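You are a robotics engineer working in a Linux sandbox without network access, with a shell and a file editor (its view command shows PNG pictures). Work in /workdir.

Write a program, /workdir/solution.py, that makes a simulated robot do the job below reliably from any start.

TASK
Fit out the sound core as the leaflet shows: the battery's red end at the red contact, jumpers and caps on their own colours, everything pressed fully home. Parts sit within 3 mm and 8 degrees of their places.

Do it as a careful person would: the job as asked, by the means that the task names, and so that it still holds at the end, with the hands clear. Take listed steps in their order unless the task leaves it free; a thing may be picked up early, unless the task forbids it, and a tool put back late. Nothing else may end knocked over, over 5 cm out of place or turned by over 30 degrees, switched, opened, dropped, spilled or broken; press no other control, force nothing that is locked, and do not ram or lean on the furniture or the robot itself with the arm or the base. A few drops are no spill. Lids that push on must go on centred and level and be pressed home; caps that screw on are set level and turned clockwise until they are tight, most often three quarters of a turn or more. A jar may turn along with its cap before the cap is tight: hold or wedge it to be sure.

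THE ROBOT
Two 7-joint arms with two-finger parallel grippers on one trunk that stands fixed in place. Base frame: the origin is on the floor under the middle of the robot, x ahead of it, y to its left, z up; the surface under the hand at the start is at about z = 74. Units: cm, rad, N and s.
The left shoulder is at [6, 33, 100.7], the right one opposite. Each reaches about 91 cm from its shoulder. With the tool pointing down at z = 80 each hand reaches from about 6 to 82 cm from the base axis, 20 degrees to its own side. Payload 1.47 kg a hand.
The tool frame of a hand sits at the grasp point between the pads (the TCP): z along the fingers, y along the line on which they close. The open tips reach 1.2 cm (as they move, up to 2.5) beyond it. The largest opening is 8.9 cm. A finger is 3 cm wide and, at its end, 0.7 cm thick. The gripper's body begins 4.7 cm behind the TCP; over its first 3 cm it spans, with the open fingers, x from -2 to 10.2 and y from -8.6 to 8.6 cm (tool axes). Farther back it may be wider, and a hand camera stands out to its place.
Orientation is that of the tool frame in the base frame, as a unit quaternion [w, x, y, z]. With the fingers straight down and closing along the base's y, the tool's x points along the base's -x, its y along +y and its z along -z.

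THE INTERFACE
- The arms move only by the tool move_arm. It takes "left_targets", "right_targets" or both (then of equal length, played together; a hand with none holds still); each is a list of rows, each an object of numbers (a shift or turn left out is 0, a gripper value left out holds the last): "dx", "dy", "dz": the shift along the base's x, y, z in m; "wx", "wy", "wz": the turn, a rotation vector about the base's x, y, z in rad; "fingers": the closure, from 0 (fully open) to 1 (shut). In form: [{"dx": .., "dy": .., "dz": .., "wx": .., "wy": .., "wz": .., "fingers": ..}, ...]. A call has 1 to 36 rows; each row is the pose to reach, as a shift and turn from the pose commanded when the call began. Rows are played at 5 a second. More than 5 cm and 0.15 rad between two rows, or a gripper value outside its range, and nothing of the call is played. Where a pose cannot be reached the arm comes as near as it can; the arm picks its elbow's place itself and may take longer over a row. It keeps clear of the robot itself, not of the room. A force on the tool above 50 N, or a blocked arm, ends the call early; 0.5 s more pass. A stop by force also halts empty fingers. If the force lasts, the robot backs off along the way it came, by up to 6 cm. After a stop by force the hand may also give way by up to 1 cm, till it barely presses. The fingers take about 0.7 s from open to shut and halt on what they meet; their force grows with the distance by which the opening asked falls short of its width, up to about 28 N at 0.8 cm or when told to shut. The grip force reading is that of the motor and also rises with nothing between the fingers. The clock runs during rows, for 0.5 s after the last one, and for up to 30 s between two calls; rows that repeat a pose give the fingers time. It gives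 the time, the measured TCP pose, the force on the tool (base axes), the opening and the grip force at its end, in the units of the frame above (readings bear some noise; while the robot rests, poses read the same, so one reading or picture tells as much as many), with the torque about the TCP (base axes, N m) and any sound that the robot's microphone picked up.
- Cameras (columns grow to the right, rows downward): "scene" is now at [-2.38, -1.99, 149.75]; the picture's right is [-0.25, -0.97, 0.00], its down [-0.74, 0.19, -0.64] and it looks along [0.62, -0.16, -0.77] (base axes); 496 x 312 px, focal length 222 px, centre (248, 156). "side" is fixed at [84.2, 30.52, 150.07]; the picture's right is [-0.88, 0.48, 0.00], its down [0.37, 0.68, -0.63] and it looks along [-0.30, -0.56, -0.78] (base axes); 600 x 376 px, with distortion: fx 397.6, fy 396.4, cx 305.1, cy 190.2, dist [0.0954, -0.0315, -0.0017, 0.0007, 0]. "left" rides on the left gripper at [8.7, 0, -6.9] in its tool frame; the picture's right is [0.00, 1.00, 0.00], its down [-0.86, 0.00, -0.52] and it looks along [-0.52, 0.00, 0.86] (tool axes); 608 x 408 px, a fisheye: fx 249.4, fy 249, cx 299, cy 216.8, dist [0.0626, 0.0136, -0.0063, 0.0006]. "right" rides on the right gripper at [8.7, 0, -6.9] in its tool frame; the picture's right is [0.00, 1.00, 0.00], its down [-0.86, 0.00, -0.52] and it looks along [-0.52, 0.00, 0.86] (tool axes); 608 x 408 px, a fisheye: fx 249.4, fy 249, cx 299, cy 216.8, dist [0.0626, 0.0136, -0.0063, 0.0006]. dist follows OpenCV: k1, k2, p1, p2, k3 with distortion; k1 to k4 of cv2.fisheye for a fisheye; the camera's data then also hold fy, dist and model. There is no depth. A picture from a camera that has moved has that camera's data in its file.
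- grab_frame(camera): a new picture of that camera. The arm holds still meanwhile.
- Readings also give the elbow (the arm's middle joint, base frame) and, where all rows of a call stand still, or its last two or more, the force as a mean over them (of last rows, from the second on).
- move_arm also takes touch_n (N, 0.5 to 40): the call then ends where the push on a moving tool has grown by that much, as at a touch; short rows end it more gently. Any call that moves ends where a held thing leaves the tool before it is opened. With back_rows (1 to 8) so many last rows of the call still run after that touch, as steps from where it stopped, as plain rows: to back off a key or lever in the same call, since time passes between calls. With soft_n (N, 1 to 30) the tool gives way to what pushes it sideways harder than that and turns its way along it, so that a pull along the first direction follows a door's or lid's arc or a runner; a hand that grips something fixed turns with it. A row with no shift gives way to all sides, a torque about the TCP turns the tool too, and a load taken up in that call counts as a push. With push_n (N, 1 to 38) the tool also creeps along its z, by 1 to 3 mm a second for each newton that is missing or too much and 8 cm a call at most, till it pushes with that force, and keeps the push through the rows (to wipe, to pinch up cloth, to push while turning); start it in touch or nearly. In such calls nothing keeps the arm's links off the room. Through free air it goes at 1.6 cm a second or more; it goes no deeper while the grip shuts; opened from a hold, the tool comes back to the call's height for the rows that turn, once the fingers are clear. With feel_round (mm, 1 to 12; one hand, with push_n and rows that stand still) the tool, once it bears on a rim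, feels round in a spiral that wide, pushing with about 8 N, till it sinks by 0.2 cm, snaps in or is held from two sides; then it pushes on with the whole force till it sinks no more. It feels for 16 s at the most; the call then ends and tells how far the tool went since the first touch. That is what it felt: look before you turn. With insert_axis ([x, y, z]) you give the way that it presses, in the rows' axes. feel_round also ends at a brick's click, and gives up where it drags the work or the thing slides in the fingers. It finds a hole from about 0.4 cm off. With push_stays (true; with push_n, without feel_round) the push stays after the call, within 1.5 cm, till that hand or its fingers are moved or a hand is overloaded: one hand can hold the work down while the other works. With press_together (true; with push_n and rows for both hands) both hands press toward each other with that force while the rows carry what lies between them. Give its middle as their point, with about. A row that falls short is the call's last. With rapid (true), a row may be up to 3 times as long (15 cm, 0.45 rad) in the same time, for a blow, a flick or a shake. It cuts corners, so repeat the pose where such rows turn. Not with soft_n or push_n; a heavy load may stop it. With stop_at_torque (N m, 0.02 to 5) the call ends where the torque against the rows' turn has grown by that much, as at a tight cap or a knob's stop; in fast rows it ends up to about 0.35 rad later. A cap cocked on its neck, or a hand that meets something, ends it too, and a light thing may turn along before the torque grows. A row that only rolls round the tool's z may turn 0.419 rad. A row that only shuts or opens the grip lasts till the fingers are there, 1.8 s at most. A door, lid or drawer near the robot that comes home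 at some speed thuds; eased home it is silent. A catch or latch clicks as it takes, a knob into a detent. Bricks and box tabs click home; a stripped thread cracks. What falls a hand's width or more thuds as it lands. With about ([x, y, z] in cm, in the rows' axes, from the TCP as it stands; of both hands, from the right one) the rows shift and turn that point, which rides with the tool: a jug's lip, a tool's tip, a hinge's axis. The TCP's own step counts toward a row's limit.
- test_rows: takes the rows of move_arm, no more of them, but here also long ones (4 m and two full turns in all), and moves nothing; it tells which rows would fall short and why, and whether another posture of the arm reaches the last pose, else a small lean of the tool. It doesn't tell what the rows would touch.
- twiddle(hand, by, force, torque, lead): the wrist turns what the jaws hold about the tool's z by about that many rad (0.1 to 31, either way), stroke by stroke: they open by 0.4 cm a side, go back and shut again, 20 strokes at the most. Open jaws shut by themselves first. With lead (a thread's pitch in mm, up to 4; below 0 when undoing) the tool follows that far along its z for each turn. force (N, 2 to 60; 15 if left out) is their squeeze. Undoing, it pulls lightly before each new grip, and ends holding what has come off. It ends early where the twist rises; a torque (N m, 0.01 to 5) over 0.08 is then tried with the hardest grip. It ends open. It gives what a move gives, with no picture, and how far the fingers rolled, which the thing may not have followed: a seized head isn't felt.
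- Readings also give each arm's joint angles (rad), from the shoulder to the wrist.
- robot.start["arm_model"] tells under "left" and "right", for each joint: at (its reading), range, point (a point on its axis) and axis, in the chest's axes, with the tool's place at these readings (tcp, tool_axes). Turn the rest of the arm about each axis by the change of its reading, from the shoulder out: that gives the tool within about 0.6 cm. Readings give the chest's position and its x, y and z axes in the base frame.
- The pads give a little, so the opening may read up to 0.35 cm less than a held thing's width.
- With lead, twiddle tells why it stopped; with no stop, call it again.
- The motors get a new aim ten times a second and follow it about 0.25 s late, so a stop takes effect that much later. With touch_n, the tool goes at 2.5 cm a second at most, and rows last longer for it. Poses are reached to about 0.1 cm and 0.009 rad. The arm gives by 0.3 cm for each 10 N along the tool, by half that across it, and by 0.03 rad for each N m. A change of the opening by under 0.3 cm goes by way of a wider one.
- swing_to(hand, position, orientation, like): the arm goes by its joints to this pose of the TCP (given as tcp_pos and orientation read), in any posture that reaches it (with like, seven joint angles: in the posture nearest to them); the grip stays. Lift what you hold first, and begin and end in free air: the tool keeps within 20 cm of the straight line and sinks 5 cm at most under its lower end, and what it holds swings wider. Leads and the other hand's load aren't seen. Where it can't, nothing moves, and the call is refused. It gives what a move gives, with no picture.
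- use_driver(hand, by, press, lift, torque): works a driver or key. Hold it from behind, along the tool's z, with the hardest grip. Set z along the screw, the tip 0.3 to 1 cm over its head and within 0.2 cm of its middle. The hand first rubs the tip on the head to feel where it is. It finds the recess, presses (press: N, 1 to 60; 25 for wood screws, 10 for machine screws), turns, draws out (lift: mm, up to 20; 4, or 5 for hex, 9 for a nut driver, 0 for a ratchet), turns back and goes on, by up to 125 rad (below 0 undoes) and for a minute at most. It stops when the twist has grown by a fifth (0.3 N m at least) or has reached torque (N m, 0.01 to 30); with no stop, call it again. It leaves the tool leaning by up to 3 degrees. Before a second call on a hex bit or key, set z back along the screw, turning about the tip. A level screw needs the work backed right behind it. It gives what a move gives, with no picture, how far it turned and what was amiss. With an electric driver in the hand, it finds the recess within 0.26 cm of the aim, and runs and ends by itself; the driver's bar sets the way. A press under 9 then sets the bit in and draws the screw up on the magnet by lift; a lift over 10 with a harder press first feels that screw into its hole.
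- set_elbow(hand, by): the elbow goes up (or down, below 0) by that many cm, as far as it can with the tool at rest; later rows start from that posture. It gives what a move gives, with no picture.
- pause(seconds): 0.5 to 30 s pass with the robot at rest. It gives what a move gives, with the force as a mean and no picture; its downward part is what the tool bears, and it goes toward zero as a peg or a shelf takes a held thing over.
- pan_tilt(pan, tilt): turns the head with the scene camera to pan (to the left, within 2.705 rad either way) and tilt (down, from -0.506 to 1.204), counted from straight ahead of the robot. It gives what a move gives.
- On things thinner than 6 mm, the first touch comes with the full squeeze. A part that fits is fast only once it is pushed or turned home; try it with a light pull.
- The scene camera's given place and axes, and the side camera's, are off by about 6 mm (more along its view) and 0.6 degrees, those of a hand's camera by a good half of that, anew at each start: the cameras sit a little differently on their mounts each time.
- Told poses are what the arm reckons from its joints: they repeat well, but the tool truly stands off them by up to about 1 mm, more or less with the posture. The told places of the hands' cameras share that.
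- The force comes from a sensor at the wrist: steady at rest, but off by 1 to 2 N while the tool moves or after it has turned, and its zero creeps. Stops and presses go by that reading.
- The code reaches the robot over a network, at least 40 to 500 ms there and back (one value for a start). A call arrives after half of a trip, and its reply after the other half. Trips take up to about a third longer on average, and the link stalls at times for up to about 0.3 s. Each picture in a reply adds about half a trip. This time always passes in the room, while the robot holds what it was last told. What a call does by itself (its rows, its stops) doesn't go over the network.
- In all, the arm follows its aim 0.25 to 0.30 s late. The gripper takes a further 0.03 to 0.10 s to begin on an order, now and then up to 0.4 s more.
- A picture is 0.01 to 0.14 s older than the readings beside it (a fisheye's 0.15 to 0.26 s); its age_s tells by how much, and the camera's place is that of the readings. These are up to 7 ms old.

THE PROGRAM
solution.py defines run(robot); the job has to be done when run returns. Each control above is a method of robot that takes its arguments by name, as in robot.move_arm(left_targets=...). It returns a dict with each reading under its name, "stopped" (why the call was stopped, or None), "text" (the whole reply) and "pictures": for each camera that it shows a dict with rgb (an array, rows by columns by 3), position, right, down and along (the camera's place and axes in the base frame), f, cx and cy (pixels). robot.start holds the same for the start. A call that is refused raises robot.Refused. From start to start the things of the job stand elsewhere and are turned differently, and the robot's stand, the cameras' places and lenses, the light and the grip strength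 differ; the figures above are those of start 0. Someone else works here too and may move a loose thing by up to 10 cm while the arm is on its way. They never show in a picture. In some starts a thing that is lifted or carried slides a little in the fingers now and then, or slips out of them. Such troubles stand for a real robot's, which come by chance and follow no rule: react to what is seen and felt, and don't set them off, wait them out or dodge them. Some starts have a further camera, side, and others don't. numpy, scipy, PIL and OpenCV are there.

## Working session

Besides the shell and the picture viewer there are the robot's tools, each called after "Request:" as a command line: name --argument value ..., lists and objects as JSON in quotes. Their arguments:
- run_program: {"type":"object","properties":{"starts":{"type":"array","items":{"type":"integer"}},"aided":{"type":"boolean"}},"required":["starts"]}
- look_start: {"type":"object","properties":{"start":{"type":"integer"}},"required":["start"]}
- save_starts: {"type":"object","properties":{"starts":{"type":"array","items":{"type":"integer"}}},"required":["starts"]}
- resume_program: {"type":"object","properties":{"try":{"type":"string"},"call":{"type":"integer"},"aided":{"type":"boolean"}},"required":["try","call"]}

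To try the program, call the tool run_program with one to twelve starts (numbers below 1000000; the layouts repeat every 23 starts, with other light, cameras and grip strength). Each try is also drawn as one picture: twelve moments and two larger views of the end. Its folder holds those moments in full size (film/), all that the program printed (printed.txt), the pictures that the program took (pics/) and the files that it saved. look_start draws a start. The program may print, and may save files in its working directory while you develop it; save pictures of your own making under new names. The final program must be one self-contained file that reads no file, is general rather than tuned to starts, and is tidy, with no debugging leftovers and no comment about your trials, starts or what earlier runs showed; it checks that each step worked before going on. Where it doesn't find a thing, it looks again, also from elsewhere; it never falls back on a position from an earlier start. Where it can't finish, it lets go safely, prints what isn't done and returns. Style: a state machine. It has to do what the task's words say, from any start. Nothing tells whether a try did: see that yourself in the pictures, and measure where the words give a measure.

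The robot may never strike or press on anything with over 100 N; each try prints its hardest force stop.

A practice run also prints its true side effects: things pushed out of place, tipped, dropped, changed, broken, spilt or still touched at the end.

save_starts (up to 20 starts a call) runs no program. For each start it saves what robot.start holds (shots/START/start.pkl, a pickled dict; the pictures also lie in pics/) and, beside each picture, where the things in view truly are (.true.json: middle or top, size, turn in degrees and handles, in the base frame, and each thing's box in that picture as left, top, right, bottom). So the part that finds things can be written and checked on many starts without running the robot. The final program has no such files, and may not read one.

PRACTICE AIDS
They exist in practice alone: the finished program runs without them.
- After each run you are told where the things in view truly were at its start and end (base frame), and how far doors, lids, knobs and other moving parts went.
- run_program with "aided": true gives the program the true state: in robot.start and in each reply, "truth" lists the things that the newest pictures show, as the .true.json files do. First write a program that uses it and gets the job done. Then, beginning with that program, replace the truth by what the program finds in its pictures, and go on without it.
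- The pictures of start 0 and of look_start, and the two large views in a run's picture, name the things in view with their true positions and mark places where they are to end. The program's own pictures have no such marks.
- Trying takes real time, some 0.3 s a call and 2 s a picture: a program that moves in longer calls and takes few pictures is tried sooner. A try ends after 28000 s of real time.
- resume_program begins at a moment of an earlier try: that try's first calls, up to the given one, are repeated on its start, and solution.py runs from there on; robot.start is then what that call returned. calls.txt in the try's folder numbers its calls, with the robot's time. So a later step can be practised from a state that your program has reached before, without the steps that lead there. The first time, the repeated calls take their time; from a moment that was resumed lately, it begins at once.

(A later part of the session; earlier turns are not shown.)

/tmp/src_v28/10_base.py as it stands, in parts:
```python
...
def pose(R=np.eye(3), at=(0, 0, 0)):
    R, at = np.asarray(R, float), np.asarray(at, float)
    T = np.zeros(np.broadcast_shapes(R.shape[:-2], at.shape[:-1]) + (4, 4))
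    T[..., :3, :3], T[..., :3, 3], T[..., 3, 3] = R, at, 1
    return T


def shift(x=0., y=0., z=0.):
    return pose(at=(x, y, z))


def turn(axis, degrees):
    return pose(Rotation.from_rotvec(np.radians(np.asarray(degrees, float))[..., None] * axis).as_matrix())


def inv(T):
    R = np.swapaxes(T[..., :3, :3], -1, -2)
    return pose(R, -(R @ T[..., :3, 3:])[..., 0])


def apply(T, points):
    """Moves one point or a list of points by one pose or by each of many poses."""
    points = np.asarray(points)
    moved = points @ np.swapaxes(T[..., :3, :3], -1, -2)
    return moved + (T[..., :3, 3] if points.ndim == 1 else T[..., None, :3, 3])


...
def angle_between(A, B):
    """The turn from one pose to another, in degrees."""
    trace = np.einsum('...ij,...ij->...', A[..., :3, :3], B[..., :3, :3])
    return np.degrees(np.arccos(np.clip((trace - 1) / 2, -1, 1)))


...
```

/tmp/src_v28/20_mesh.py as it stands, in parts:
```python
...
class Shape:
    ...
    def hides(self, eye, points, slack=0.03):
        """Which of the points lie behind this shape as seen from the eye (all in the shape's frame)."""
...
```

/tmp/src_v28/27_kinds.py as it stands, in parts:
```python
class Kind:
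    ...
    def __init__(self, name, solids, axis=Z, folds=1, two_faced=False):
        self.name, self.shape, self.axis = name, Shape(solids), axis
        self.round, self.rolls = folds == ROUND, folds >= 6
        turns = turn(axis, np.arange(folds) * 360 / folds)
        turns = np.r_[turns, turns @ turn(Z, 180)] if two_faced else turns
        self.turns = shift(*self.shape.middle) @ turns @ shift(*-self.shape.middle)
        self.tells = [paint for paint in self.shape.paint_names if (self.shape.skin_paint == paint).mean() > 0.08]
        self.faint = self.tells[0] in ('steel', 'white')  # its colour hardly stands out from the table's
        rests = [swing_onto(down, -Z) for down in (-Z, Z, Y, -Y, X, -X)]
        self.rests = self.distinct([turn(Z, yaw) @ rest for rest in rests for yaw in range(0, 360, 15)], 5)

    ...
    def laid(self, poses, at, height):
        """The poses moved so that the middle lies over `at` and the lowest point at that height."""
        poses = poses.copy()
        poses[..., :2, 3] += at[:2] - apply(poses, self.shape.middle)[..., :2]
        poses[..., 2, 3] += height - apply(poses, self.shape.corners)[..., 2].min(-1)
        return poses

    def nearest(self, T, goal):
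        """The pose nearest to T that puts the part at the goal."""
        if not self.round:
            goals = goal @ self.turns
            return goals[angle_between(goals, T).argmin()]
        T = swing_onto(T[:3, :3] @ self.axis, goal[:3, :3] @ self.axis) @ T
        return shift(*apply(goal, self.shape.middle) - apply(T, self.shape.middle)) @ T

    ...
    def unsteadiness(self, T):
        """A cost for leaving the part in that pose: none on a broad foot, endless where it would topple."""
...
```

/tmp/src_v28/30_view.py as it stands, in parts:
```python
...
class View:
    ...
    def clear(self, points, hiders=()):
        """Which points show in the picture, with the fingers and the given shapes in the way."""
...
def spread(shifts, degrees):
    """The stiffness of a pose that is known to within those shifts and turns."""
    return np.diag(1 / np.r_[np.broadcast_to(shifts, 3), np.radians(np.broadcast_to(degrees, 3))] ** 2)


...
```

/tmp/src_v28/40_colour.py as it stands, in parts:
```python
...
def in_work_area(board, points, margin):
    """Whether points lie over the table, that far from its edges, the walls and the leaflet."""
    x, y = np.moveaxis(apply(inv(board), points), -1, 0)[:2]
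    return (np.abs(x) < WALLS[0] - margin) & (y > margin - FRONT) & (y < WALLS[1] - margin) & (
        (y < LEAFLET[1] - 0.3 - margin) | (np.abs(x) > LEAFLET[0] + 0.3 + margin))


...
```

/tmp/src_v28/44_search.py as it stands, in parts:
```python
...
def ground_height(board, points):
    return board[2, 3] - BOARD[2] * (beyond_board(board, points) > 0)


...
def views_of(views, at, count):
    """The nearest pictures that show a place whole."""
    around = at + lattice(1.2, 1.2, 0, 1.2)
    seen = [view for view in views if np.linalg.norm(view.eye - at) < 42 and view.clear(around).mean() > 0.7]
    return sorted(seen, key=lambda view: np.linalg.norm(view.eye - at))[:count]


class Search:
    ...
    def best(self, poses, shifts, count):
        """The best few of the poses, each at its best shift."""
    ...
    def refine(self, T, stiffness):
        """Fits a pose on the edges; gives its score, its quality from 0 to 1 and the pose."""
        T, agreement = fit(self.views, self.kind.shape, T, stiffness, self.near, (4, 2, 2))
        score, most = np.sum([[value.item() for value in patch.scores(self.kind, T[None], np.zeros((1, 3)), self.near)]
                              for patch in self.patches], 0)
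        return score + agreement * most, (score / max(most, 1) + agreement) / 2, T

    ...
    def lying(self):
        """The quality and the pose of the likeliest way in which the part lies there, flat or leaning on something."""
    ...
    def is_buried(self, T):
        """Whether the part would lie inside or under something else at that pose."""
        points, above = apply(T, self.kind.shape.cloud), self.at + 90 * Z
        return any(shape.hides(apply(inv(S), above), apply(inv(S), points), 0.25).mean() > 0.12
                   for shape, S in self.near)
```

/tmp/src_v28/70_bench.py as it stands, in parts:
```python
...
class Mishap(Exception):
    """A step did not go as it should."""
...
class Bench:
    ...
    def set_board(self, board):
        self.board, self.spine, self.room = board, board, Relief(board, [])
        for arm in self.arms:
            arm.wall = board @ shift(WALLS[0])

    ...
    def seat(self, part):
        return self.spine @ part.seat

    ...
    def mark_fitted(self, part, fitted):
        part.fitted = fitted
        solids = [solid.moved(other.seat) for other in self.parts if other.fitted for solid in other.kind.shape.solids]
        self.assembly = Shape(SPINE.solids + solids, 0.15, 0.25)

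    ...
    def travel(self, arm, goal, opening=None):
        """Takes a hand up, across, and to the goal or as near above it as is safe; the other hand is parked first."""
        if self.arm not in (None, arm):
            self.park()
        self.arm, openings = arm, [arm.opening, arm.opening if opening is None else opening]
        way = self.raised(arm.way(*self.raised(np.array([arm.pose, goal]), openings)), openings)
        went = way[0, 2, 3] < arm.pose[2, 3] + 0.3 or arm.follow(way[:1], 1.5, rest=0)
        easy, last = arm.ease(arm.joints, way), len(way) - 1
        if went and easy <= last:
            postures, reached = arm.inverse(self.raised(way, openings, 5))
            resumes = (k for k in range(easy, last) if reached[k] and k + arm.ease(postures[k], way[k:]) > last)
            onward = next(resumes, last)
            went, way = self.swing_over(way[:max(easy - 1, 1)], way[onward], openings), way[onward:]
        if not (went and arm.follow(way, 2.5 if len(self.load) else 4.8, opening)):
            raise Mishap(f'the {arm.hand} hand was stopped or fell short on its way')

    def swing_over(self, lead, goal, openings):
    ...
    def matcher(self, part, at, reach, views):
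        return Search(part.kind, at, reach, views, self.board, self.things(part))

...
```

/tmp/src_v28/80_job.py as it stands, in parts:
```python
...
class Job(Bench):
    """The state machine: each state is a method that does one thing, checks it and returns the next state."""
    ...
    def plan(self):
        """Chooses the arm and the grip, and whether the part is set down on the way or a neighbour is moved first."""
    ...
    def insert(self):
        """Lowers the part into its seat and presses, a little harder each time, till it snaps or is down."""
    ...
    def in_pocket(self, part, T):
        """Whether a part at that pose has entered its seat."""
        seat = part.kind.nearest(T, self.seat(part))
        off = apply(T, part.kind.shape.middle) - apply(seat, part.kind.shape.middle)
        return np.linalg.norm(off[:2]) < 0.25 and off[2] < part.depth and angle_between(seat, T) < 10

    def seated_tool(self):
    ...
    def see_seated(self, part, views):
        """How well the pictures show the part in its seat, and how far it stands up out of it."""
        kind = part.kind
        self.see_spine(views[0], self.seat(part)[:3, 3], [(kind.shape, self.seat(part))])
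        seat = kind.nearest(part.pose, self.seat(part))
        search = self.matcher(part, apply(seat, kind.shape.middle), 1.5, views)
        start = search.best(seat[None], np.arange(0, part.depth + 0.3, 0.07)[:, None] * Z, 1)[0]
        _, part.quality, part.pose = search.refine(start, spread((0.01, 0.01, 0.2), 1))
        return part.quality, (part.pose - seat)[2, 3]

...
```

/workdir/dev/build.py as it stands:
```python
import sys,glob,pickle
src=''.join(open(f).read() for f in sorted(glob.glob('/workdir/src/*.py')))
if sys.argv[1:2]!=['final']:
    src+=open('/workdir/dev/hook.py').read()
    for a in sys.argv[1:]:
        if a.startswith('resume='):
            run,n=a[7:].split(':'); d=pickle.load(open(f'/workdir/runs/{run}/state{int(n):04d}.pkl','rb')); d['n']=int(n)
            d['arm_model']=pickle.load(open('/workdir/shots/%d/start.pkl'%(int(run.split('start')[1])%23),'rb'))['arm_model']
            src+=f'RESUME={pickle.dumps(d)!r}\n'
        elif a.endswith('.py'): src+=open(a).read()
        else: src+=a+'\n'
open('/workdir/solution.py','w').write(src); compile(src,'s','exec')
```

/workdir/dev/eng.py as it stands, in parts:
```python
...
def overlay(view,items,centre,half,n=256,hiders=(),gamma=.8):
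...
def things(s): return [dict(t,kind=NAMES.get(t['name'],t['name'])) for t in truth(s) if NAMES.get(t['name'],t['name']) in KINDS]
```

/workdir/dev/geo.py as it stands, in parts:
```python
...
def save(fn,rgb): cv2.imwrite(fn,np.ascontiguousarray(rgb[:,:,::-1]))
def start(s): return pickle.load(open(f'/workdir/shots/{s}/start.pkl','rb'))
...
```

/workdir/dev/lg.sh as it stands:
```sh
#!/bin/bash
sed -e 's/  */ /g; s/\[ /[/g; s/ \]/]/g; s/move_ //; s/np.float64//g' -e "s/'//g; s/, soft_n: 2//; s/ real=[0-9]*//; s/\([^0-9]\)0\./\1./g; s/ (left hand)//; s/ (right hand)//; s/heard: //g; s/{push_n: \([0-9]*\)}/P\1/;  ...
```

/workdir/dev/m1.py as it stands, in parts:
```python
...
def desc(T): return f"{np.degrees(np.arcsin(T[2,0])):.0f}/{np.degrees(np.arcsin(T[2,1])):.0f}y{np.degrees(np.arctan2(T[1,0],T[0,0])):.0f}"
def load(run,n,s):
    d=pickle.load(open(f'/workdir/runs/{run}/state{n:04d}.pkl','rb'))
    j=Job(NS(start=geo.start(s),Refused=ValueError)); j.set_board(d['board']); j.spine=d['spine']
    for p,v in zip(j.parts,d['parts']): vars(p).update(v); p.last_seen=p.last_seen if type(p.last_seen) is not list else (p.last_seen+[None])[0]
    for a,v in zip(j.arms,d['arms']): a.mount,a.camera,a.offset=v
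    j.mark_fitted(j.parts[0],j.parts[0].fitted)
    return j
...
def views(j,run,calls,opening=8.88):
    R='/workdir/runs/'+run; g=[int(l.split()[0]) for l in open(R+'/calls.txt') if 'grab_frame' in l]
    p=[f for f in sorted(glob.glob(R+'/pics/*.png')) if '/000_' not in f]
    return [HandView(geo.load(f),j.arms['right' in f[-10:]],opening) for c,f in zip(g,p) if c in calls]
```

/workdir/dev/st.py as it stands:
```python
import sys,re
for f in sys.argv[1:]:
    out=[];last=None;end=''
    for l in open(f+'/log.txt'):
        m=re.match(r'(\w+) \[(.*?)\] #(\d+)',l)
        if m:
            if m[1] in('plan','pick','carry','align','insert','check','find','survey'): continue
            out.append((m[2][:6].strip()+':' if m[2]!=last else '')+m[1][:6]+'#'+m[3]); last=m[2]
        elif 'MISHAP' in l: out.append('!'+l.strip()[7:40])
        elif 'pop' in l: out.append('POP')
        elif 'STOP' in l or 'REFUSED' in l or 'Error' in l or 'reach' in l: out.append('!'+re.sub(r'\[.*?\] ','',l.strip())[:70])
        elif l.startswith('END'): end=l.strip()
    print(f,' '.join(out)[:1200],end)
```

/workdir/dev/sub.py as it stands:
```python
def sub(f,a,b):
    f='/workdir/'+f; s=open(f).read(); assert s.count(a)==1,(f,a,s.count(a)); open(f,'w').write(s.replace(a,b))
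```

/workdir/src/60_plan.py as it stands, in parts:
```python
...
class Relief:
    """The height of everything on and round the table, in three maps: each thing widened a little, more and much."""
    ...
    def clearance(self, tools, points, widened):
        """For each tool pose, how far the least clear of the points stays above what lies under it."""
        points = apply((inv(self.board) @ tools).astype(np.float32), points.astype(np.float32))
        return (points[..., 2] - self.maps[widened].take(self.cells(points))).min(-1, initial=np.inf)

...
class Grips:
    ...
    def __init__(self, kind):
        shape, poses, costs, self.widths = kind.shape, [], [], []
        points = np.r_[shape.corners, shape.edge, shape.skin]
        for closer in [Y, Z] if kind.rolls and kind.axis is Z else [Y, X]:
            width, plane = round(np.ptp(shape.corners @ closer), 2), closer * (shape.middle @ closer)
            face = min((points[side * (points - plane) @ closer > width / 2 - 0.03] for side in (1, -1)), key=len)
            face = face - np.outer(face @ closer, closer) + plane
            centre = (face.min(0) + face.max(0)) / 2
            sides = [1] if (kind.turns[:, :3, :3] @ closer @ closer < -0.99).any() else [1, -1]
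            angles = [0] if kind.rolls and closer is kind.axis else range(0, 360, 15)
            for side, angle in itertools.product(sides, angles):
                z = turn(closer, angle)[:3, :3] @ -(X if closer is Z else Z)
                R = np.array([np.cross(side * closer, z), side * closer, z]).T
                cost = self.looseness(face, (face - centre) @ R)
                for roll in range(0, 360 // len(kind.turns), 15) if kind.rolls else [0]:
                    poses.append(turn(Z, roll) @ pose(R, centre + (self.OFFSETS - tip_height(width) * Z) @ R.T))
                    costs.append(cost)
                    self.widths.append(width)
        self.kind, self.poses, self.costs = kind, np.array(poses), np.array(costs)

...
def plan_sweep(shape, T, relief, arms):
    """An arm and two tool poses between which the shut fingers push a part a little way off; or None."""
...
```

```bash
cd /workdir/dev; tail -n +40 k2.py; cd ../runs; python ../dev/st.py 028_start* | cut -c1-250
```

```text
            if m is None: out.append(k.name+' NONE'); break
            r.tag='pick '+k.name; j.travel(m.arm,m.take,m.width+PLAY); m.arm.follow([m.take],.5); j.load=apply(inv(m.take)@p.pose,k.shape.corners)
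            r.tag='carry '+k.name; j.travel(m.arm,m.put); m.arm.follow([m.put],.5); j.load=np.empty((0,3))
            T=m.put@inv(m.take)@p.pose
            if m.seats: break
            out.append(k.name); p.pose=k.laid(T,apply(T,k.shape.middle),ground_height(S,apply(T,k.shape.middle)))
        j.mark_fitted(p,True)
    print(s,n,f'{time.time()-t0:.0f}s moves',r.mv,'swings',dict(collections.Counter(r.tags)),'regrips',out,flush=True)
028_start23 clip:set_do#110 inspec#113 :review#320 review#324 review#328 review#332 finish#332 END 334 real=1245 cpu=91
028_start26 !the fingers did not get hold of t batter:recove#66 inspec#67 search#73 clip:set_do#110 inspec#113 set_do#131 inspec#134 POP blue c:relatc#286 light:set_do#318 inspec#321 :review#375 review#379 review#383 review#387 finish#387 END 389 rea
028_start27 !#69 move_ {} F o 0.0  STOP stopped in row 5 (left hand): the held thin !the left hand was stopped or fell batter:recove#69 search#71 sound:set_do#133 inspec#135 switch:set_do#167 inspec#170 white:set_do#213 inspec#216 POP orange:relatc#2
028_start30 batter:set_do#69 inspec#72 cutoff:inspec#197 POP orange:relatc#236 :review#320 review#324 review#328 review#332 finish#332 END 334 real=1245 cpu=92
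028_start31 blue c:set_do#216 inspec#219 POP relatc#246 :review#315 review#319 review#323 review#327 finish#327 END 329 real=1269 cpu=105
028_start33 clip:set_do#91 inspec#94 red ju:set_do#168 inspec#171 cutoff:inspec#208 :review#334 review#338 review#342 review#346 finish#346 END 348 real=1387 cpu=98
028_start34 clip:set_do#91 inspec#94 set_do#111 inspec#114 sound:set_do#160 inspec#163 white:set_do#221 inspec#224 cutoff:inspec#248 cage:search#364 nudge#370 search#370 nudge#422 search#422 nudge#430 search#430 nudge#482 search#482 nudge#490 search#
028_start35 batter:set_do#68 inspec#71 cutoff:inspec#190 POP blue c:relatc#255 crysta:set_do#295 inspec#298 set_do#314 inspec#317 :review#387 review#391 review#395 review#399 finish#399 END 401 real=1588 cpu=158
028_start36 speake:inspec#46 set_do#59 inspec#62 !#82 move_ {'push_n': 8, 'feel_round': 3} F o 2.61 rel 0.8d STOP stoppe light:set_do#284 inspec#287 :review#345 review#349 review#353 review#357 finish#357 END 359 real=1321 cpu=99
028_start38 switch:set_do#138 inspec#141 POP orange:relatc#230 POP blue c:relatc#256 cage:search#310 nudge#316 search#316 nudge#370 search#370 nudge#376 search#376 nudge#433 search#433 nudge#439 search#439 nudge#494 search#494 nudge#500 search#500 nu
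028_start41 clip:set_do#88 inspec#91 !#108 move_ {} F o 0.0  STOP stopped in row 15 (left hand): the held th !the left hand was stopped or fell recove#108 search#110 !#127 move_ {} F o 0.0  STOP stopped in row 2 (right hand): the held th !the right h
028_start45 :review#288 review#292 review#296 review#300 finish#300 END 302 real=1162 cpu=81
```

```bash
cd /workdir/runs; bash ../dev/lg.sh 028_start36/log.txt | grep -v swing | sed -n '/^inspect .speaker/,/^plan .battery/p' | cut -c1-260 | head -60; bash ../dev/lg.sh 028_start35/log.txt | grep -v swing | sed -n '/^plan .crystal/,/^plan .light/p' | cut -c1-160 | head -50; bash ../dev/lg.sh 028_start33/log.txt | grep -v swing | sed -n '/^insert .crystal/,/^plan .light/p' | cut -c1-160
```

```text
inspect [speaker] #46 t=74
 q [.41] [-14.56 14.17 -.49] -90/0y2
plan [speaker] #50 t=111
 right 2.6 -15/0y-178 > -15/0y60 False
pick [speaker] #50 t=111
 #55 T5 F [-.2 . .1] o 3.16 
 #56 G F [. -.1 .] o 2.61 
 hover q.50 [-.05 .08 .] [. . .1]
carry [speaker] #56 t=137
set_down [speaker] #59 t=144
 #60 T4 F [-.1 .1 .] o 2.61 
 #61 {touch_n: 2.5} F [.3 . .1] o 2.61 TOUCH
 #62 G F [.1 .2 -.3] o 3.19 
inspect [speaker] #62 t=149
 q [.6] [-14.92 -8.58 .57] -90/0y-144
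plan [speaker] #69 t=163
 left 2.6 60/-0y59 > -30/0y90 True
pick [speaker] #69 t=163
 #73 T5 F [.2 -.6 .] o 3.16 
 #74 G F [.2 -.5 .] o 2.61 
 hover q.56 [-.02 . .] [. . .2]
carry [speaker] #74 t=175
align [speaker] #76 t=180
 #77 T4 F [-.1 . -.3] o 2.61 
 #78 hold q.45 slide -.01 [-.01 -.01 -.01]
 spine a.48 [.18 -.01 -.05] [. . -.6]
insert [speaker] #78 t=183
 #79 T4 F [.2 -.1 .] o 2.61 rel [.06 -.02 1.14] .3d 
 #80 T3 F [. -.2 .6] o 2.61 rel [.04 .02 .93] .3d TOUCH
 #81 P5 F [-.3 .3 4.2] o 2.61 rel [.08 .07 .91] .5d 
 #82 {push_n: 8, feel_round: 3} F [.1 . 1.8] o 2.61 rel [-.27 -.07 .04] .8d STOP stopped in row 6: it sank and bears again, or is held from two sides; the commanded pose is now the measured one
 #83 P7 F [-1.2 1.1 7.8] o 2.61 rel [-.24 .02 .01] 1.0d 
 #84 G F [-.1 -.1 -.1] o 3.19 rel [-.24 .02 .03] 1.0d 
check [speaker] #84 t=198
 spine a.54 [.02 .02 -.04] [. . -.3]
 #87 seated q.42 h-.06
plan [battery] #87 t=200
plan [crystal] #263 t=543
 left 1.4 0/0y-72 > -0/0y-90 True
pick [crystal] #263 t=543
 #266 T5 F [. -.1 .1] o 2.0 
 #267 G F [. . .1] o 1.4 
 hover q.59 [.07 .18 .] [. . -.2]
carry [crystal] #267 t=551
align [crystal] #269 t=555
 #270 T4 F [.1 .2 -.1] o 1.4 
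 #271 hold q.32 slide .03 [.02 .08 .02]
 spine a.56 [-.11 -.01 .15] [. . -.1]
insert [crystal] #271 t=557
 #272 T4 F [. -.2 .] o 1.4 rel [.06 -.02 .99] .4d 
 #273 T3 F [.1 .4 .7] o 1.4 rel [-.01 . -.15] .2d 
 #274 P7 F [-.6 .7 6.] o 1.4 rel [-.01 . -.16] .2d 
 #275 G F [.3 .1 -.2] o 1.95 rel [-.02 -.02 -.16] .2d 
check [crystal] #275 t=566
 spine a.59 [-.09 .13 .15] [. . .]
 #278 seated q.28 h.31
 spine a.69 [.05 .02 -.01] [. .2 .]
 #286 seated q.34 h.08
plan [crystal] #286 t=590
 left 1.4 60/0y36 > -30/-0y-60 False
pick [crystal] #286 t=590
 #291 T5 F [. . .3] o 2.03 
 #292 G F [. .3 .3] o 1.4 
 hover q.57 [-.02 .03 .] [. . .]
carry [crystal] #292 t=635
set_down [crystal] #295 t=642
 #296 T4 F [-.2 -.2 .2] o 1.4 
 #297 {touch_n: 2.5} F [-.1 -.1 .] o 1.4 TOUCH
 #298 G F [-.1 .4 .2] o 1.95 
inspect [crystal] #298 t=648
 q [.52] [.72 -18.18 -.39] 0/-90y-152
plan [crystal] #307 t=666
 left 1.4 -30/0y-62 > 60/0y60 False
pick [crystal] #307 t=666
 #310 T5 F [-.2 .5 .2] o 2.0 
 #311 G F [-.2 .4 .4] o 1.35 
 hover q.58 [-.03 -.04 .] [. . .]
carry [crystal] #311 t=701
set_down [crystal] #314 t=709
 #315 T4 F [-.2 -.2 .1] o 1.35 
 #316 {touch_n: 2.5} F [.2 .1 .4] o 1.35 TOUCH
 #317 G F [-.2 -.1 .2] o 1.95 
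inspect [crystal] #317 t=715
 q [.53] [.05 -18. .3] -0/0y18
plan [crystal] #323 t=726
 left 1.4 -0/-0y-42 > -0/0y-90 True
pick [crystal] #323 t=726
insert [crystal] #281 t=635
 #282 T4 F [-.3 .3 -.3] o 1.4 rel [. -.04 1.] .4d 
 #283 T3 F [-.3 -.1 2.4] o 1.4 rel [.02 .07 -.02] .2d 
 #284 P7 F [-.7 -.1 6.4] o 1.4 rel [. .1 -.02] .2d 
 #285 G F [-.1 . .1] o 1.96 rel [.01 .08 -.02] .2d 
check [crystal] #285 t=645
 spine a.67 [-.03 .09 .04] [-.1 .5 -.1]
 #288 seated q.40 h-.01
plan [light module] #288 t=648
```

View /workdir/runs/028_start33/film.png

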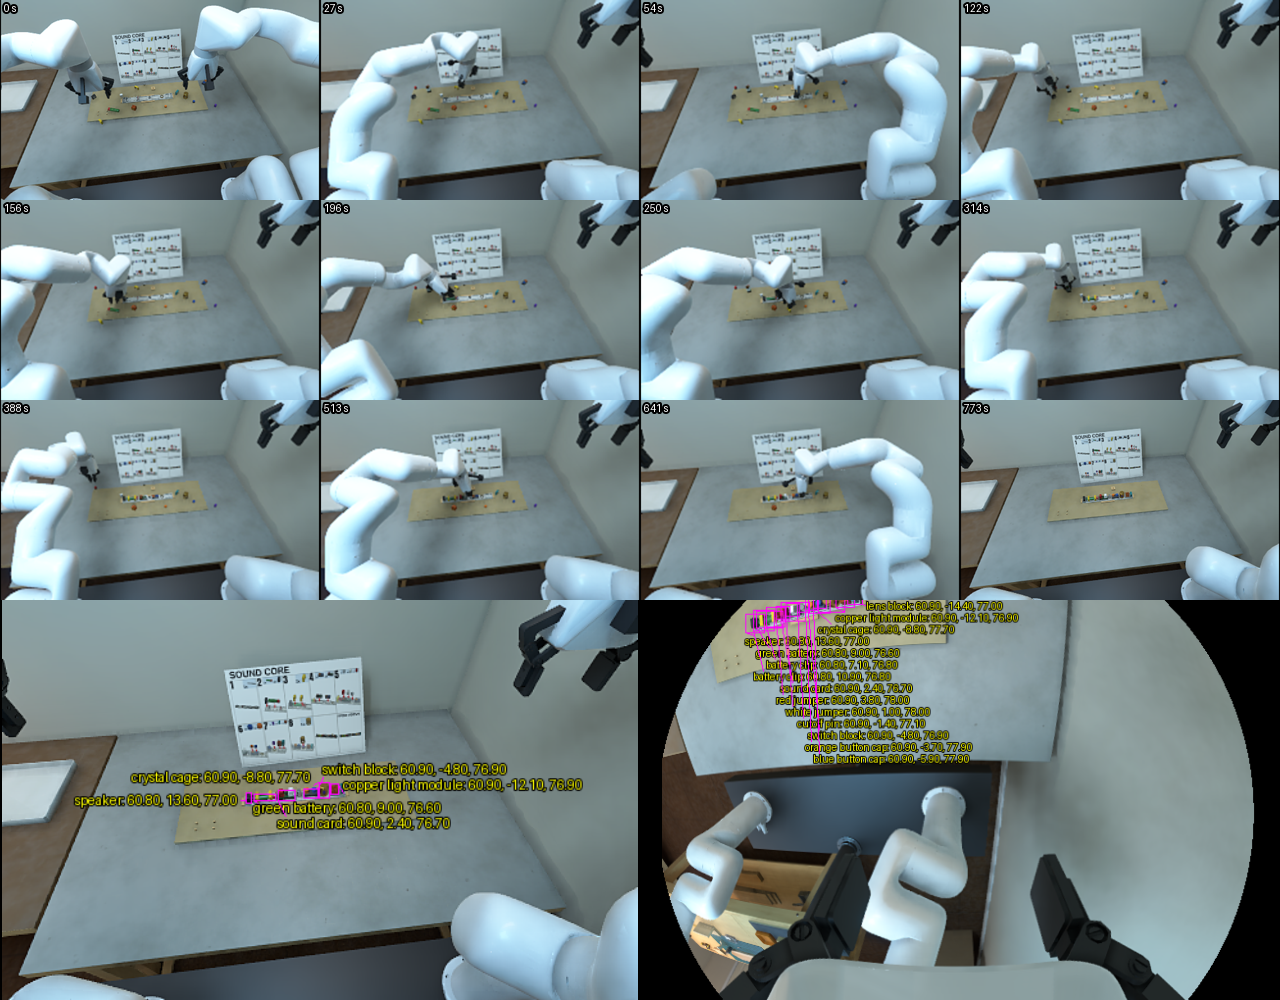

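```bash
cd /workdir/runs/028_start35; python - <<'EOF'
import cv2,numpy as np,glob
fs=[f for f in sorted(glob.glob('ov*.jpg')) if 270<=int(f[2:6])<=335]
print(fs)
ims=[cv2.imread(f) for f in fs]
row=np.hstack(ims); n=(row.shape[1]//240+4)//5*5
row=np.hstack([row,np.zeros((240,n*240-row.shape[1],3),np.uint8)])
cv2.imwrite('/workdir/pics/a.png',np.vstack(np.split(row,n//5,1)))
EOF
bash ../../dev/lg.sh log.txt | grep "spine a" | cut -c1-50 | tr '\n' ';'; head -8 log.txt | cut -c1-200
```

```text
['ov0271_seat.jpg', 'ov0278_check.jpg', 'ov0286_check.jpg', 'ov0307_insp.jpg', 'ov0323_insp.jpg', 'ov0331_seat.jpg']
 spine a.67 [-.15 -.03 .08] [. .1 .]; spine a.67 [-.11 .09 .06] [. .1 -.1]; spine a.57 [-.1 .05 .04] [. . .5]; spine a.58 [-.09 .08 .01] [. . .1]; spine a.60 [-.09 .09 .02] [. . -.2]; spine a.58 [-.2 .09 -.02] [. . -.3]; spine a.52 [-.21 .09 -.01] [-.1 -.1 -.5]; spine a.56 [-.19 .09 .02] [-.1 -.1 -.2]; spine a.66 [-.17 .04 .04] [-.1 .1 -.2]; spine a.63 [-.2 .07 .03] [-.1 .1 -.2]; spine a.71 [.02 . .02] [-.1 .1 -.2]; spine a.71 [.09 .01 .01] [-.1 .1 -.2]; spine a.55 [. .03 .04] [.1 .1 -.2]; spine a.56 [-.05 -.02 .03] [.1 .1 -.2]; spine a.61 [-.16 .02 .05] [.1 .2 -.2]; spine a.58 [-.22 .02 .06] [.1 .2 -.2]; spine a.69 [-.02 .06 .05] [.1 .3 -.3]; spine a.67 [-.03 .08 .02] [.1 .3 -.1]; spine a.66 [-.16 .08 .1] [.1 .4 -.1]; spine a.60 [-.12 .1 .08] [.1 .4 .]; spine a.63 [.08 .05 .03] [-.1 .1 -.1]; spine a.65 [.04 .04 .02] [-.2 .2 .]; spine a.56 [-.11 -.01 .15] [. . -.1]; spine a.59 [-.09 .13 .15] [. . .]; spine a.69 [.05 .02 -.01] [. .2 .]; spine a.58 [-.05 .1 .17] [. . .1]; spine a.57 [-.01 .11 .17] [. . .]; spine a.72 [.12 .04 .03] [. .2 .1]; spine a.71 [.09 .07 -.01] [-.1 .2 .2]; spine a.68 [.09 .11 .02] [-.2 .2 .3]; spine a.69 [.03 .1 -.02] [-.2 .3 .3]; spine a.68 [.03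 .1 .07] [-.1 .4 .5]; spine a.68 [-.03 .1 .03] [-.1 .5 .5]; spine a.58 [-.01 -.06 .01] [. . .3]; spine a.65 [.02 .1 .05] [-.1 . .2]; spine a.65 [.06 .1 .07] [-.1 -.1 .3];/workdir/runs/028_start35 None
find [] #0 t=0 real=0
   board 1.13
survey [] #0 t=0 real=1
   #33 swing {'hand': 'right'} F [-0.5  0.9  0.3] o 8.89 q [-0.19  0.81  0.9   1.45 -0.53  1.31  0.81] > [0.43 0.61 0.01 1.46 0.05 1.23 0.3 ] 
   calibrated 0.57
   q [0.6, 0.52, 0.61, 0.66, 0.64, 0.61, 0.66, 0.59, 0.58, 0.62, 0.56, 0.71, 0.75, 0.48, 0.41, 0.17, 0.08, 0.05, 0.01] missing []
plan [speaker] #46 t=76 real=309
```

View /workdir/pics/a.png

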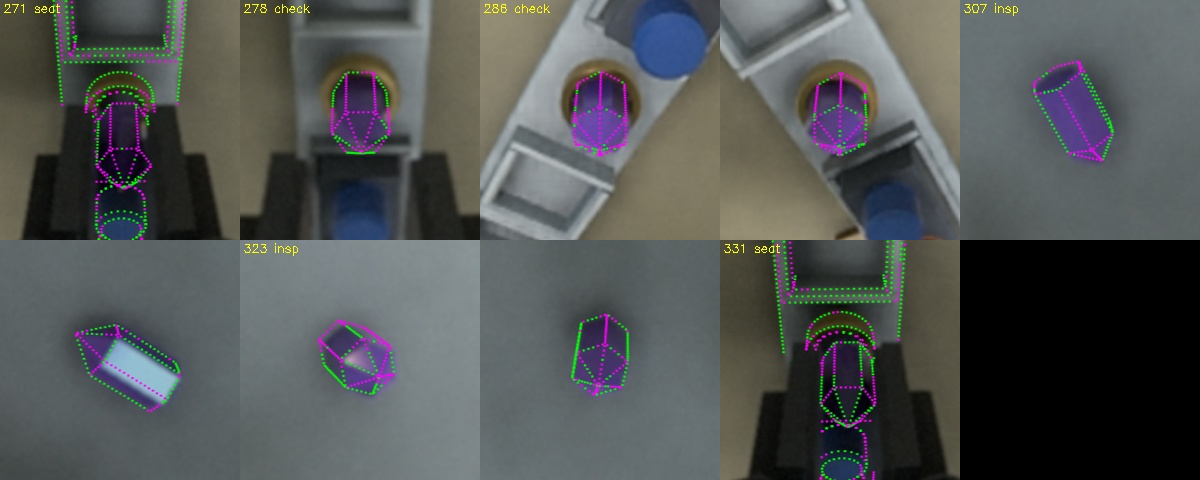

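```bash
cd /workdir/dev; export OMP_NUM_THREADS=1 OPENBLAS_NUM_THREADS=1; cat > c2.py <<'EOF'
from m1 import *
run='028_start35'
j=load(run,263,12); p=j.parts[11]; k=p.kind
d=pickle.load(open(f'../runs/{run}/d0286_check.pkl','rb')); j.spine=d['spine']; p.pose=d['poses'][11]
V=views(j,run,range(279,287)); print(len(V),[v.arm.hand for v in V])
S=j.matcher(p,p.middle,.9,V); q,T=S.lying()
print(q,desc(T),apply(inv(j.seat(p)),apply(T,k.shape.middle))-k.shape.middle,angle_between(k.nearest(T,j.seat(p)),T))
for yaw in range(0,60,10):
    sc,q,T2=S.refine(j.seat(p)@turn(Z,yaw),spread((.05,.05,.2),1)); print(yaw,round(sc,2),round(q,2),apply(inv(j.seat(p)),T2[:3,3]))
save('a',np.hstack([overlay(v,it,p.middle,2.5,300) for v in V for it in ([],[(k.shape,T)])]))
EOF
python c2.py; grep -n "def save" -A4 geo.py
```

```text
2 ['right', 'right']
0.5788039185400417 0/-0y-174 [ 0.073  0.034 -0.634] 179.7133980695607
0 6.8 0.38 [-0.047  0.046 -0.045]
10 6.93 0.35 [-0.032  0.002  0.052]
20 8.01 0.41 [0.017 0.014 0.041]
30 9.83 0.49 [0.04  0.018 0.039]
40 9.69 0.5 [0.034 0.033 0.039]
50 7.65 0.39 [-0.015  0.011  0.036]
47:def save(fn,rgb): cv2.imwrite(fn,np.ascontiguousarray(rgb[:,:,::-1]))
48-def start(s): return pickle.load(open(f'/workdir/shots/{s}/start.pkl','rb'))
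49-def pinhole(p,T,half,n,up=(0,0,1)):
50-    a=np.asarray(T,float)-p['position']; a/=np.linalg.norm(a)
51-    r=np.cross(a,up); r/=np.linalg.norm(r); d=np.cross(a,r)Traceback (most recent call last):
  File "/workdir/dev/c2.py", line 10, in <module>
    save('a',np.hstack([overlay(v,it,p.middle,2.5,300) for v in V for it in ([],[(k.shape,T)])]))
    ~~~~^^^^^^^^^^^^^^^^^^^^^^^^^^^^^^^^^^^^^^^^^^^^^^^^^^^^^^^^^^^^^^^^^^^^^^^^^^^^^^^^^^^^^^^^^
  File "/workdir/dev/geo.py", line 47, in save
    def save(fn,rgb): cv2.imwrite(fn,np.ascontiguousarray(rgb[:,:,::-1]))
                      ~~~~~~~~~~~^^^^^^^^^^^^^^^^^^^^^^^^^^^^^^^^^^^^^^^^
cv2.error: OpenCV(4.12.0) /io/opencv/modules/imgcodecs/src/loadsave.cpp:1051: error: (-2:Unspecified error) could not find a writer for the specified extension in function 'imwrite_'
```

```bash
cd /workdir/dev; export OMP_NUM_THREADS=1 OPENBLAS_NUM_THREADS=1; cat > c3.py <<'EOF'
from m1 import *
run='028_start35'
j=load(run,263,12); p=j.parts[11]; k=p.kind
print(p.middle,desc(p.pose),p.quality)
V=views(j,run,range(263,266),2.0); print(len(V),[v.arm.hand for v in V])
W=views_of(views(j,run,range(0,46)),p.middle,4)
for vs in (V,W):
  S=j.matcher(p,p.middle,.9,vs)
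  print([(yaw,*[round(float(x),2) for x in S.refine(p.pose@turn(Z,yaw),spread((.3,.3,.02),(.1,.1,1)))[:2]]) for yaw in range(0,60,10)])
ims=[overlay(v,[],p.middle,2.5,200) for v in V+W]
d=pickle.load(open(f'../runs/{run}/d0286_check.pkl','rb')); j.spine=d['spine']; p.pose=d['poses'][11]
V=views(j,run,range(279,287))
S=j.matcher(p,p.middle,.9,V); q,T=S.lying()
for dz in (0,.2,.35,.5,.63): print(dz,[round(float(x),2) for x in S.refine(shift(z=dz)@T,spread((.1,.1,.01),2))[:2]])
save('../pics/a.png',np.vstack([np.hstack(ims),np.hstack([overlay(v,it,p.middle,2.5,250) for v in V for it in ([],[(k.shape,T)])])]))
EOF
python c3.py
```

```text
[48.949 -7.18  76.5  ] -0/-0y-12 0.6633172417317081
1 ['left']
[(0, 7.38, 0.59), (10, 6.63, 0.53), (20, 5.31, 0.44), (30, 4.39, 0.39), (40, 5.21, 0.44), (50, 6.7, 0.54)]
[(0, 31.11, 0.67), (10, 27.96, 0.62), (20, 24.99, 0.53), (30, 22.4, 0.47), (40, 25.27, 0.53), (50, 29.12, 0.63)]
0 [10.15, 0.58]
0.2 [7.6, 0.41]
0.35 [5.97, 0.32]
0.5 [5.51, 0.26]
0.63 [5.25, 0.25]
```

View /workdir/pics/a.png

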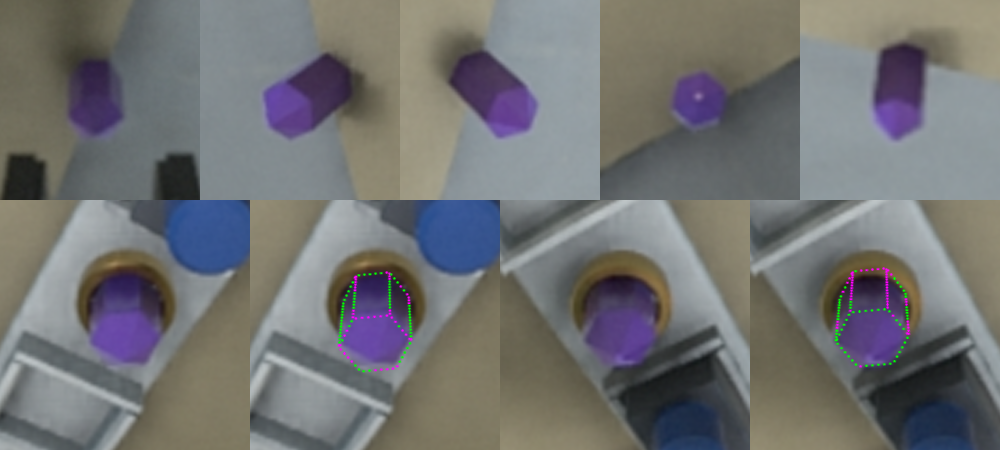

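```bash
cd /workdir; cat > /tmp/e4.py <<'EOF'
import sys; sys.path.insert(0,'/workdir/dev')
from sub import sub
sub('src/27_kinds.py','''        self.turns = shift(*self.shape.middle) @ turns @ shift(*-self.shape.middle)
''','''        self.turns = shift(*self.shape.middle) @ turns @ shift(*-self.shape.middle)
        self.spins = turn(Z, range(0, 360 // folds, 15) if self.rolls else [0])  # these change only how it looks
''')
sub('src/60_plan.py','''                for roll in range(0, 360 // len(kind.turns), 15) if kind.rolls else [0]:
                    poses.append(turn(Z, roll) @ pose(''','''                for spin in kind.spins:
                    poses.append(spin @ pose(''')
sub('src/44_search.py','''        """Whether the part would lie inside or under something else at that pose."""
        points, above = apply(T, self.kind.shape.cloud), self.at + 90 * Z
        return any(shape.hides(apply(inv(S), above), apply(inv(S), points), 0.25).mean() > 0.12
                   for shape, S in self.near)
''','''        """Whether at that pose much of the part, or all of its foot, would lie inside or under something else."""
        points, above = apply(T, self.kind.shape.cloud), self.at + 90 * Z
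        foot = points[:, 2] < points[:, 2].min() + 0.2
        under = [shape.hides(apply(inv(S), above), apply(inv(S), points), 0.25) for shape, S in self.near]
        return any(hidden.mean() > 0.12 or hidden[foot].all() for hidden in under)
''')
sub('src/80_job.py','''        seat = part.kind.nearest(T, self.seat(part))
        off = apply(T, part.kind.shape.middle) - apply(seat, part.kind.shape.middle)
        return np.linalg.norm(off[:2]) < 0.25 and off[2] < part.depth and angle_between(seat, T) < 10
''','''        kind, seat = part.kind, self.seat(part)
        off = apply(T, kind.shape.middle) - apply(seat, kind.shape.middle)
        askew = angle_between(seat @ kind.spins[:, None] @ kind.turns, T).min()
        return np.linalg.norm(off[:2]) < 0.25 and off[2] < part.depth and askew < 12
''')
sub('src/80_job.py','search.best(seat[None], np.arange','search.best(seat @ kind.spins, np.arange')
sub('src/70_bench.py','''            raise Mishap(f'the {arm.hand} hand was stopped or fell short on its way')
''','''            reason = (arm.reply['stopped'] or 'out of reach').split(';')[0]
            raise Mishap(f'the {arm.hand} hand did not get to its goal ({reason})')
''')
EOF
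python /tmp/e4.py; cd dev; export OMP_NUM_THREADS=1 OPENBLAS_NUM_THREADS=1; cat > c4.py <<'EOF'
from m1 import *
run='028_start35'
j=load(run,263,12); p=j.parts[11]; k=p.kind
d=pickle.load(open(f'../runs/{run}/d0286_check.pkl','rb')); j.spine=d['spine']; p.pose=d['poses'][11]
V=views(j,run,range(279,287))
print(j.see_seated(p,views(j,run,range(276,279),1.95)),j.see_seated(p,V))
q,T=j.matcher(p,p.middle,.9,V).lying(); print(q,desc(T),j.in_pocket(p,T))
rng=np.random.default_rng(0)
for run,n,s in (('028_start34',349,11),('028_start38',293,15)):
    j=load(run,n,s); j.mark_fitted(j.parts[13],True); j.mark_fitted(j.parts[12],True); p=j.parts[14]; k=p.kind; T0=p.pose
    for roll in (0,8,23,37):
        p.pose=T0@turn(Z,roll); seq=desc(p.pose)
        for it in range(6):
            t1=time.time(); j.part=p; p.tries.clear(); j.plan(); m=j.move
            if m is None: seq+=' NONE'; break
            tl=lambda T:np.degrees(np.arcsin(T[2,0])).round()
            if m.seats: seq+=f' seat({tl(m.take):.0f}>{tl(m.put):.0f})'; break
            T=m.put@inv(m.take)@p.pose; c=apply(T,k.shape.middle); L=k.laid(T,c,ground_height(j.board,c))
            seq+=f' ({desc(m.take)}>{desc(m.put)} d{(T-L)[2,3]:.1f} {time.time()-t1:.0f}s)'; p.pose=L
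        print(seq,flush=True)
EOF
python c4.py
```

```text
(np.float64(0.2861650896093475), np.float64(0.31756244389212895)) (np.float64(0.45742547642251097), np.float64(0.08125247836078131))
0.5030774135930804 1/3y68 True
-71/-19y-92 (15/4y1>14/-15y116 d-0.1 16s) seat(60>-30)
-79/-11y-93 (-14/-11y-177>-15/0y-60 d-0.1 16s) seat(60>-30)
-86/4y96 (-14/-11y-177>-14/-15y-26 d-0.1 16s) seat(60>-30)
-72/18y91 (-14/-12y-177>-15/-0y60 d-0.1 16s) seat(60>-30)
-77/-13y-90 (15/-2y-0>14/-15y116 d-0.1 16s) seat(60>-30)
-85/-5y-90 (30/5y3>30/0y120 d-0.1 17s) seat(60>-30)
-80/10y91 (15/-10y-2>15/0y120 d-0.1 17s) seat(60>-30)
-66/24y91 (15/-9y-2>14/15y-116 d-0.1 17s) seat(60>-30)
```

```bash
cd /workdir/dev; cat > m7.py <<'EOF'
# planner completeness: parts moved by up to 10 cm from their layout places
from eng import *
from m1 import desc
import warnings; warnings.simplefilter('ignore')
rng=np.random.default_rng(int(sys.argv[1])); T0=time.time()
boot=pickle.load(open('boot.pkl','rb')); cal=pickle.load(open('cal.pkl','rb'))
while time.time()-T0<float(sys.argv[2]):
    s=int(rng.integers(23)); j=Job(NS(start=geo.start(s),Refused=ValueError)); S=cal[s][0]; j.set_board(S); B=[[t['kind'],T] for t,T,a,i in boot[s]]
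    for p in j.parts: b=[b for b in B if b[0]==p.kind.name][0]; B=[x for x in B if x is not b]; p.pose=b[1]
    for p in j.parts:
        k=p.kind
        if rng.random()<.5:
            for _ in range(50):
                at=p.middle+turn(Z,rng.uniform(0,360))[:3,0]*rng.uniform(4,10); r=k.shape.radius
                R=turn(Z,rng.uniform(0,360))@p.pose
                if rng.random()<.3: R=turn(Z,rng.uniform(0,360))@k.rests[rng.integers(len(k.rests))]
                if not np.isfinite(k.unsteadiness(R)): continue
                T=k.laid(R,at,ground_height(S,at)); P=apply(T,k.shape.cloud)
                if not in_work_area(S,P,.5).all() or np.ptp(ground_height(S,P))>0: continue
                rel=Relief(S,j.things(p))
                if rel.clearance(np.eye(4)[None],P,1)[0]>-.05: break
            else: continue
            p.pose=T; seq=f'{s} {p.name} {apply(inv(S),at)[:2].round(1)} {desc(T)}'; t1=time.time()
            for it in range(8):
                j.part=p; p.tries.clear(); j.plan(); m=j.move; q=j.part
                if m is None: seq+=' NONE'+(' sweep' if plan_sweep(k.shape,p.pose,Relief(S,j.things(p)),j.arms) else ' NOSWEEP'); break
                tl=lambda T:np.degrees(np.arcsin(T[2,0])).round()
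                if m.seats: seq+=f' seat'; break
                T=m.put@inv(m.take)@q.pose; c=apply(T,q.kind.shape.middle); L=q.kind.laid(T,c,ground_height(S,c))
                seq+=f' ({"" if q is p else q.name+" "}{tl(m.take):.0f}>{tl(m.put):.0f} d{(T-L)[2,3]:.1f})'; q.pose=L
            else: seq+=' LOOP'
            print(seq,f'{time.time()-t1:.0f}s',flush=True)
        j.mark_fitted(p,True)
EOF
export OMP_NUM_THREADS=1 OPENBLAS_NUM_THREADS=1; (nice -n 15 timeout 3600 python m7.py 1 3000 > /tmp/m7_1.txt 2>&1 &); sleep 45; cat /tmp/m7_1.txt; cd ..; python dev/build.py; rm -rf /tmp/src_v29; cp -r src /tmp/src_v29
```

```text
Traceback (most recent call last):
  File "/workdir/dev/m7.py", line 8, in <module>
    s=int(rng.integers(23)); j=Job(NS(start=geo.start(s),Refused=ValueError)); S=cal[s][0]; j.set_board(S); B=[[t['kind'],T] for t,T,a,i in boot[s]]
                                                                                 ~~~^^^
KeyError: 10
```

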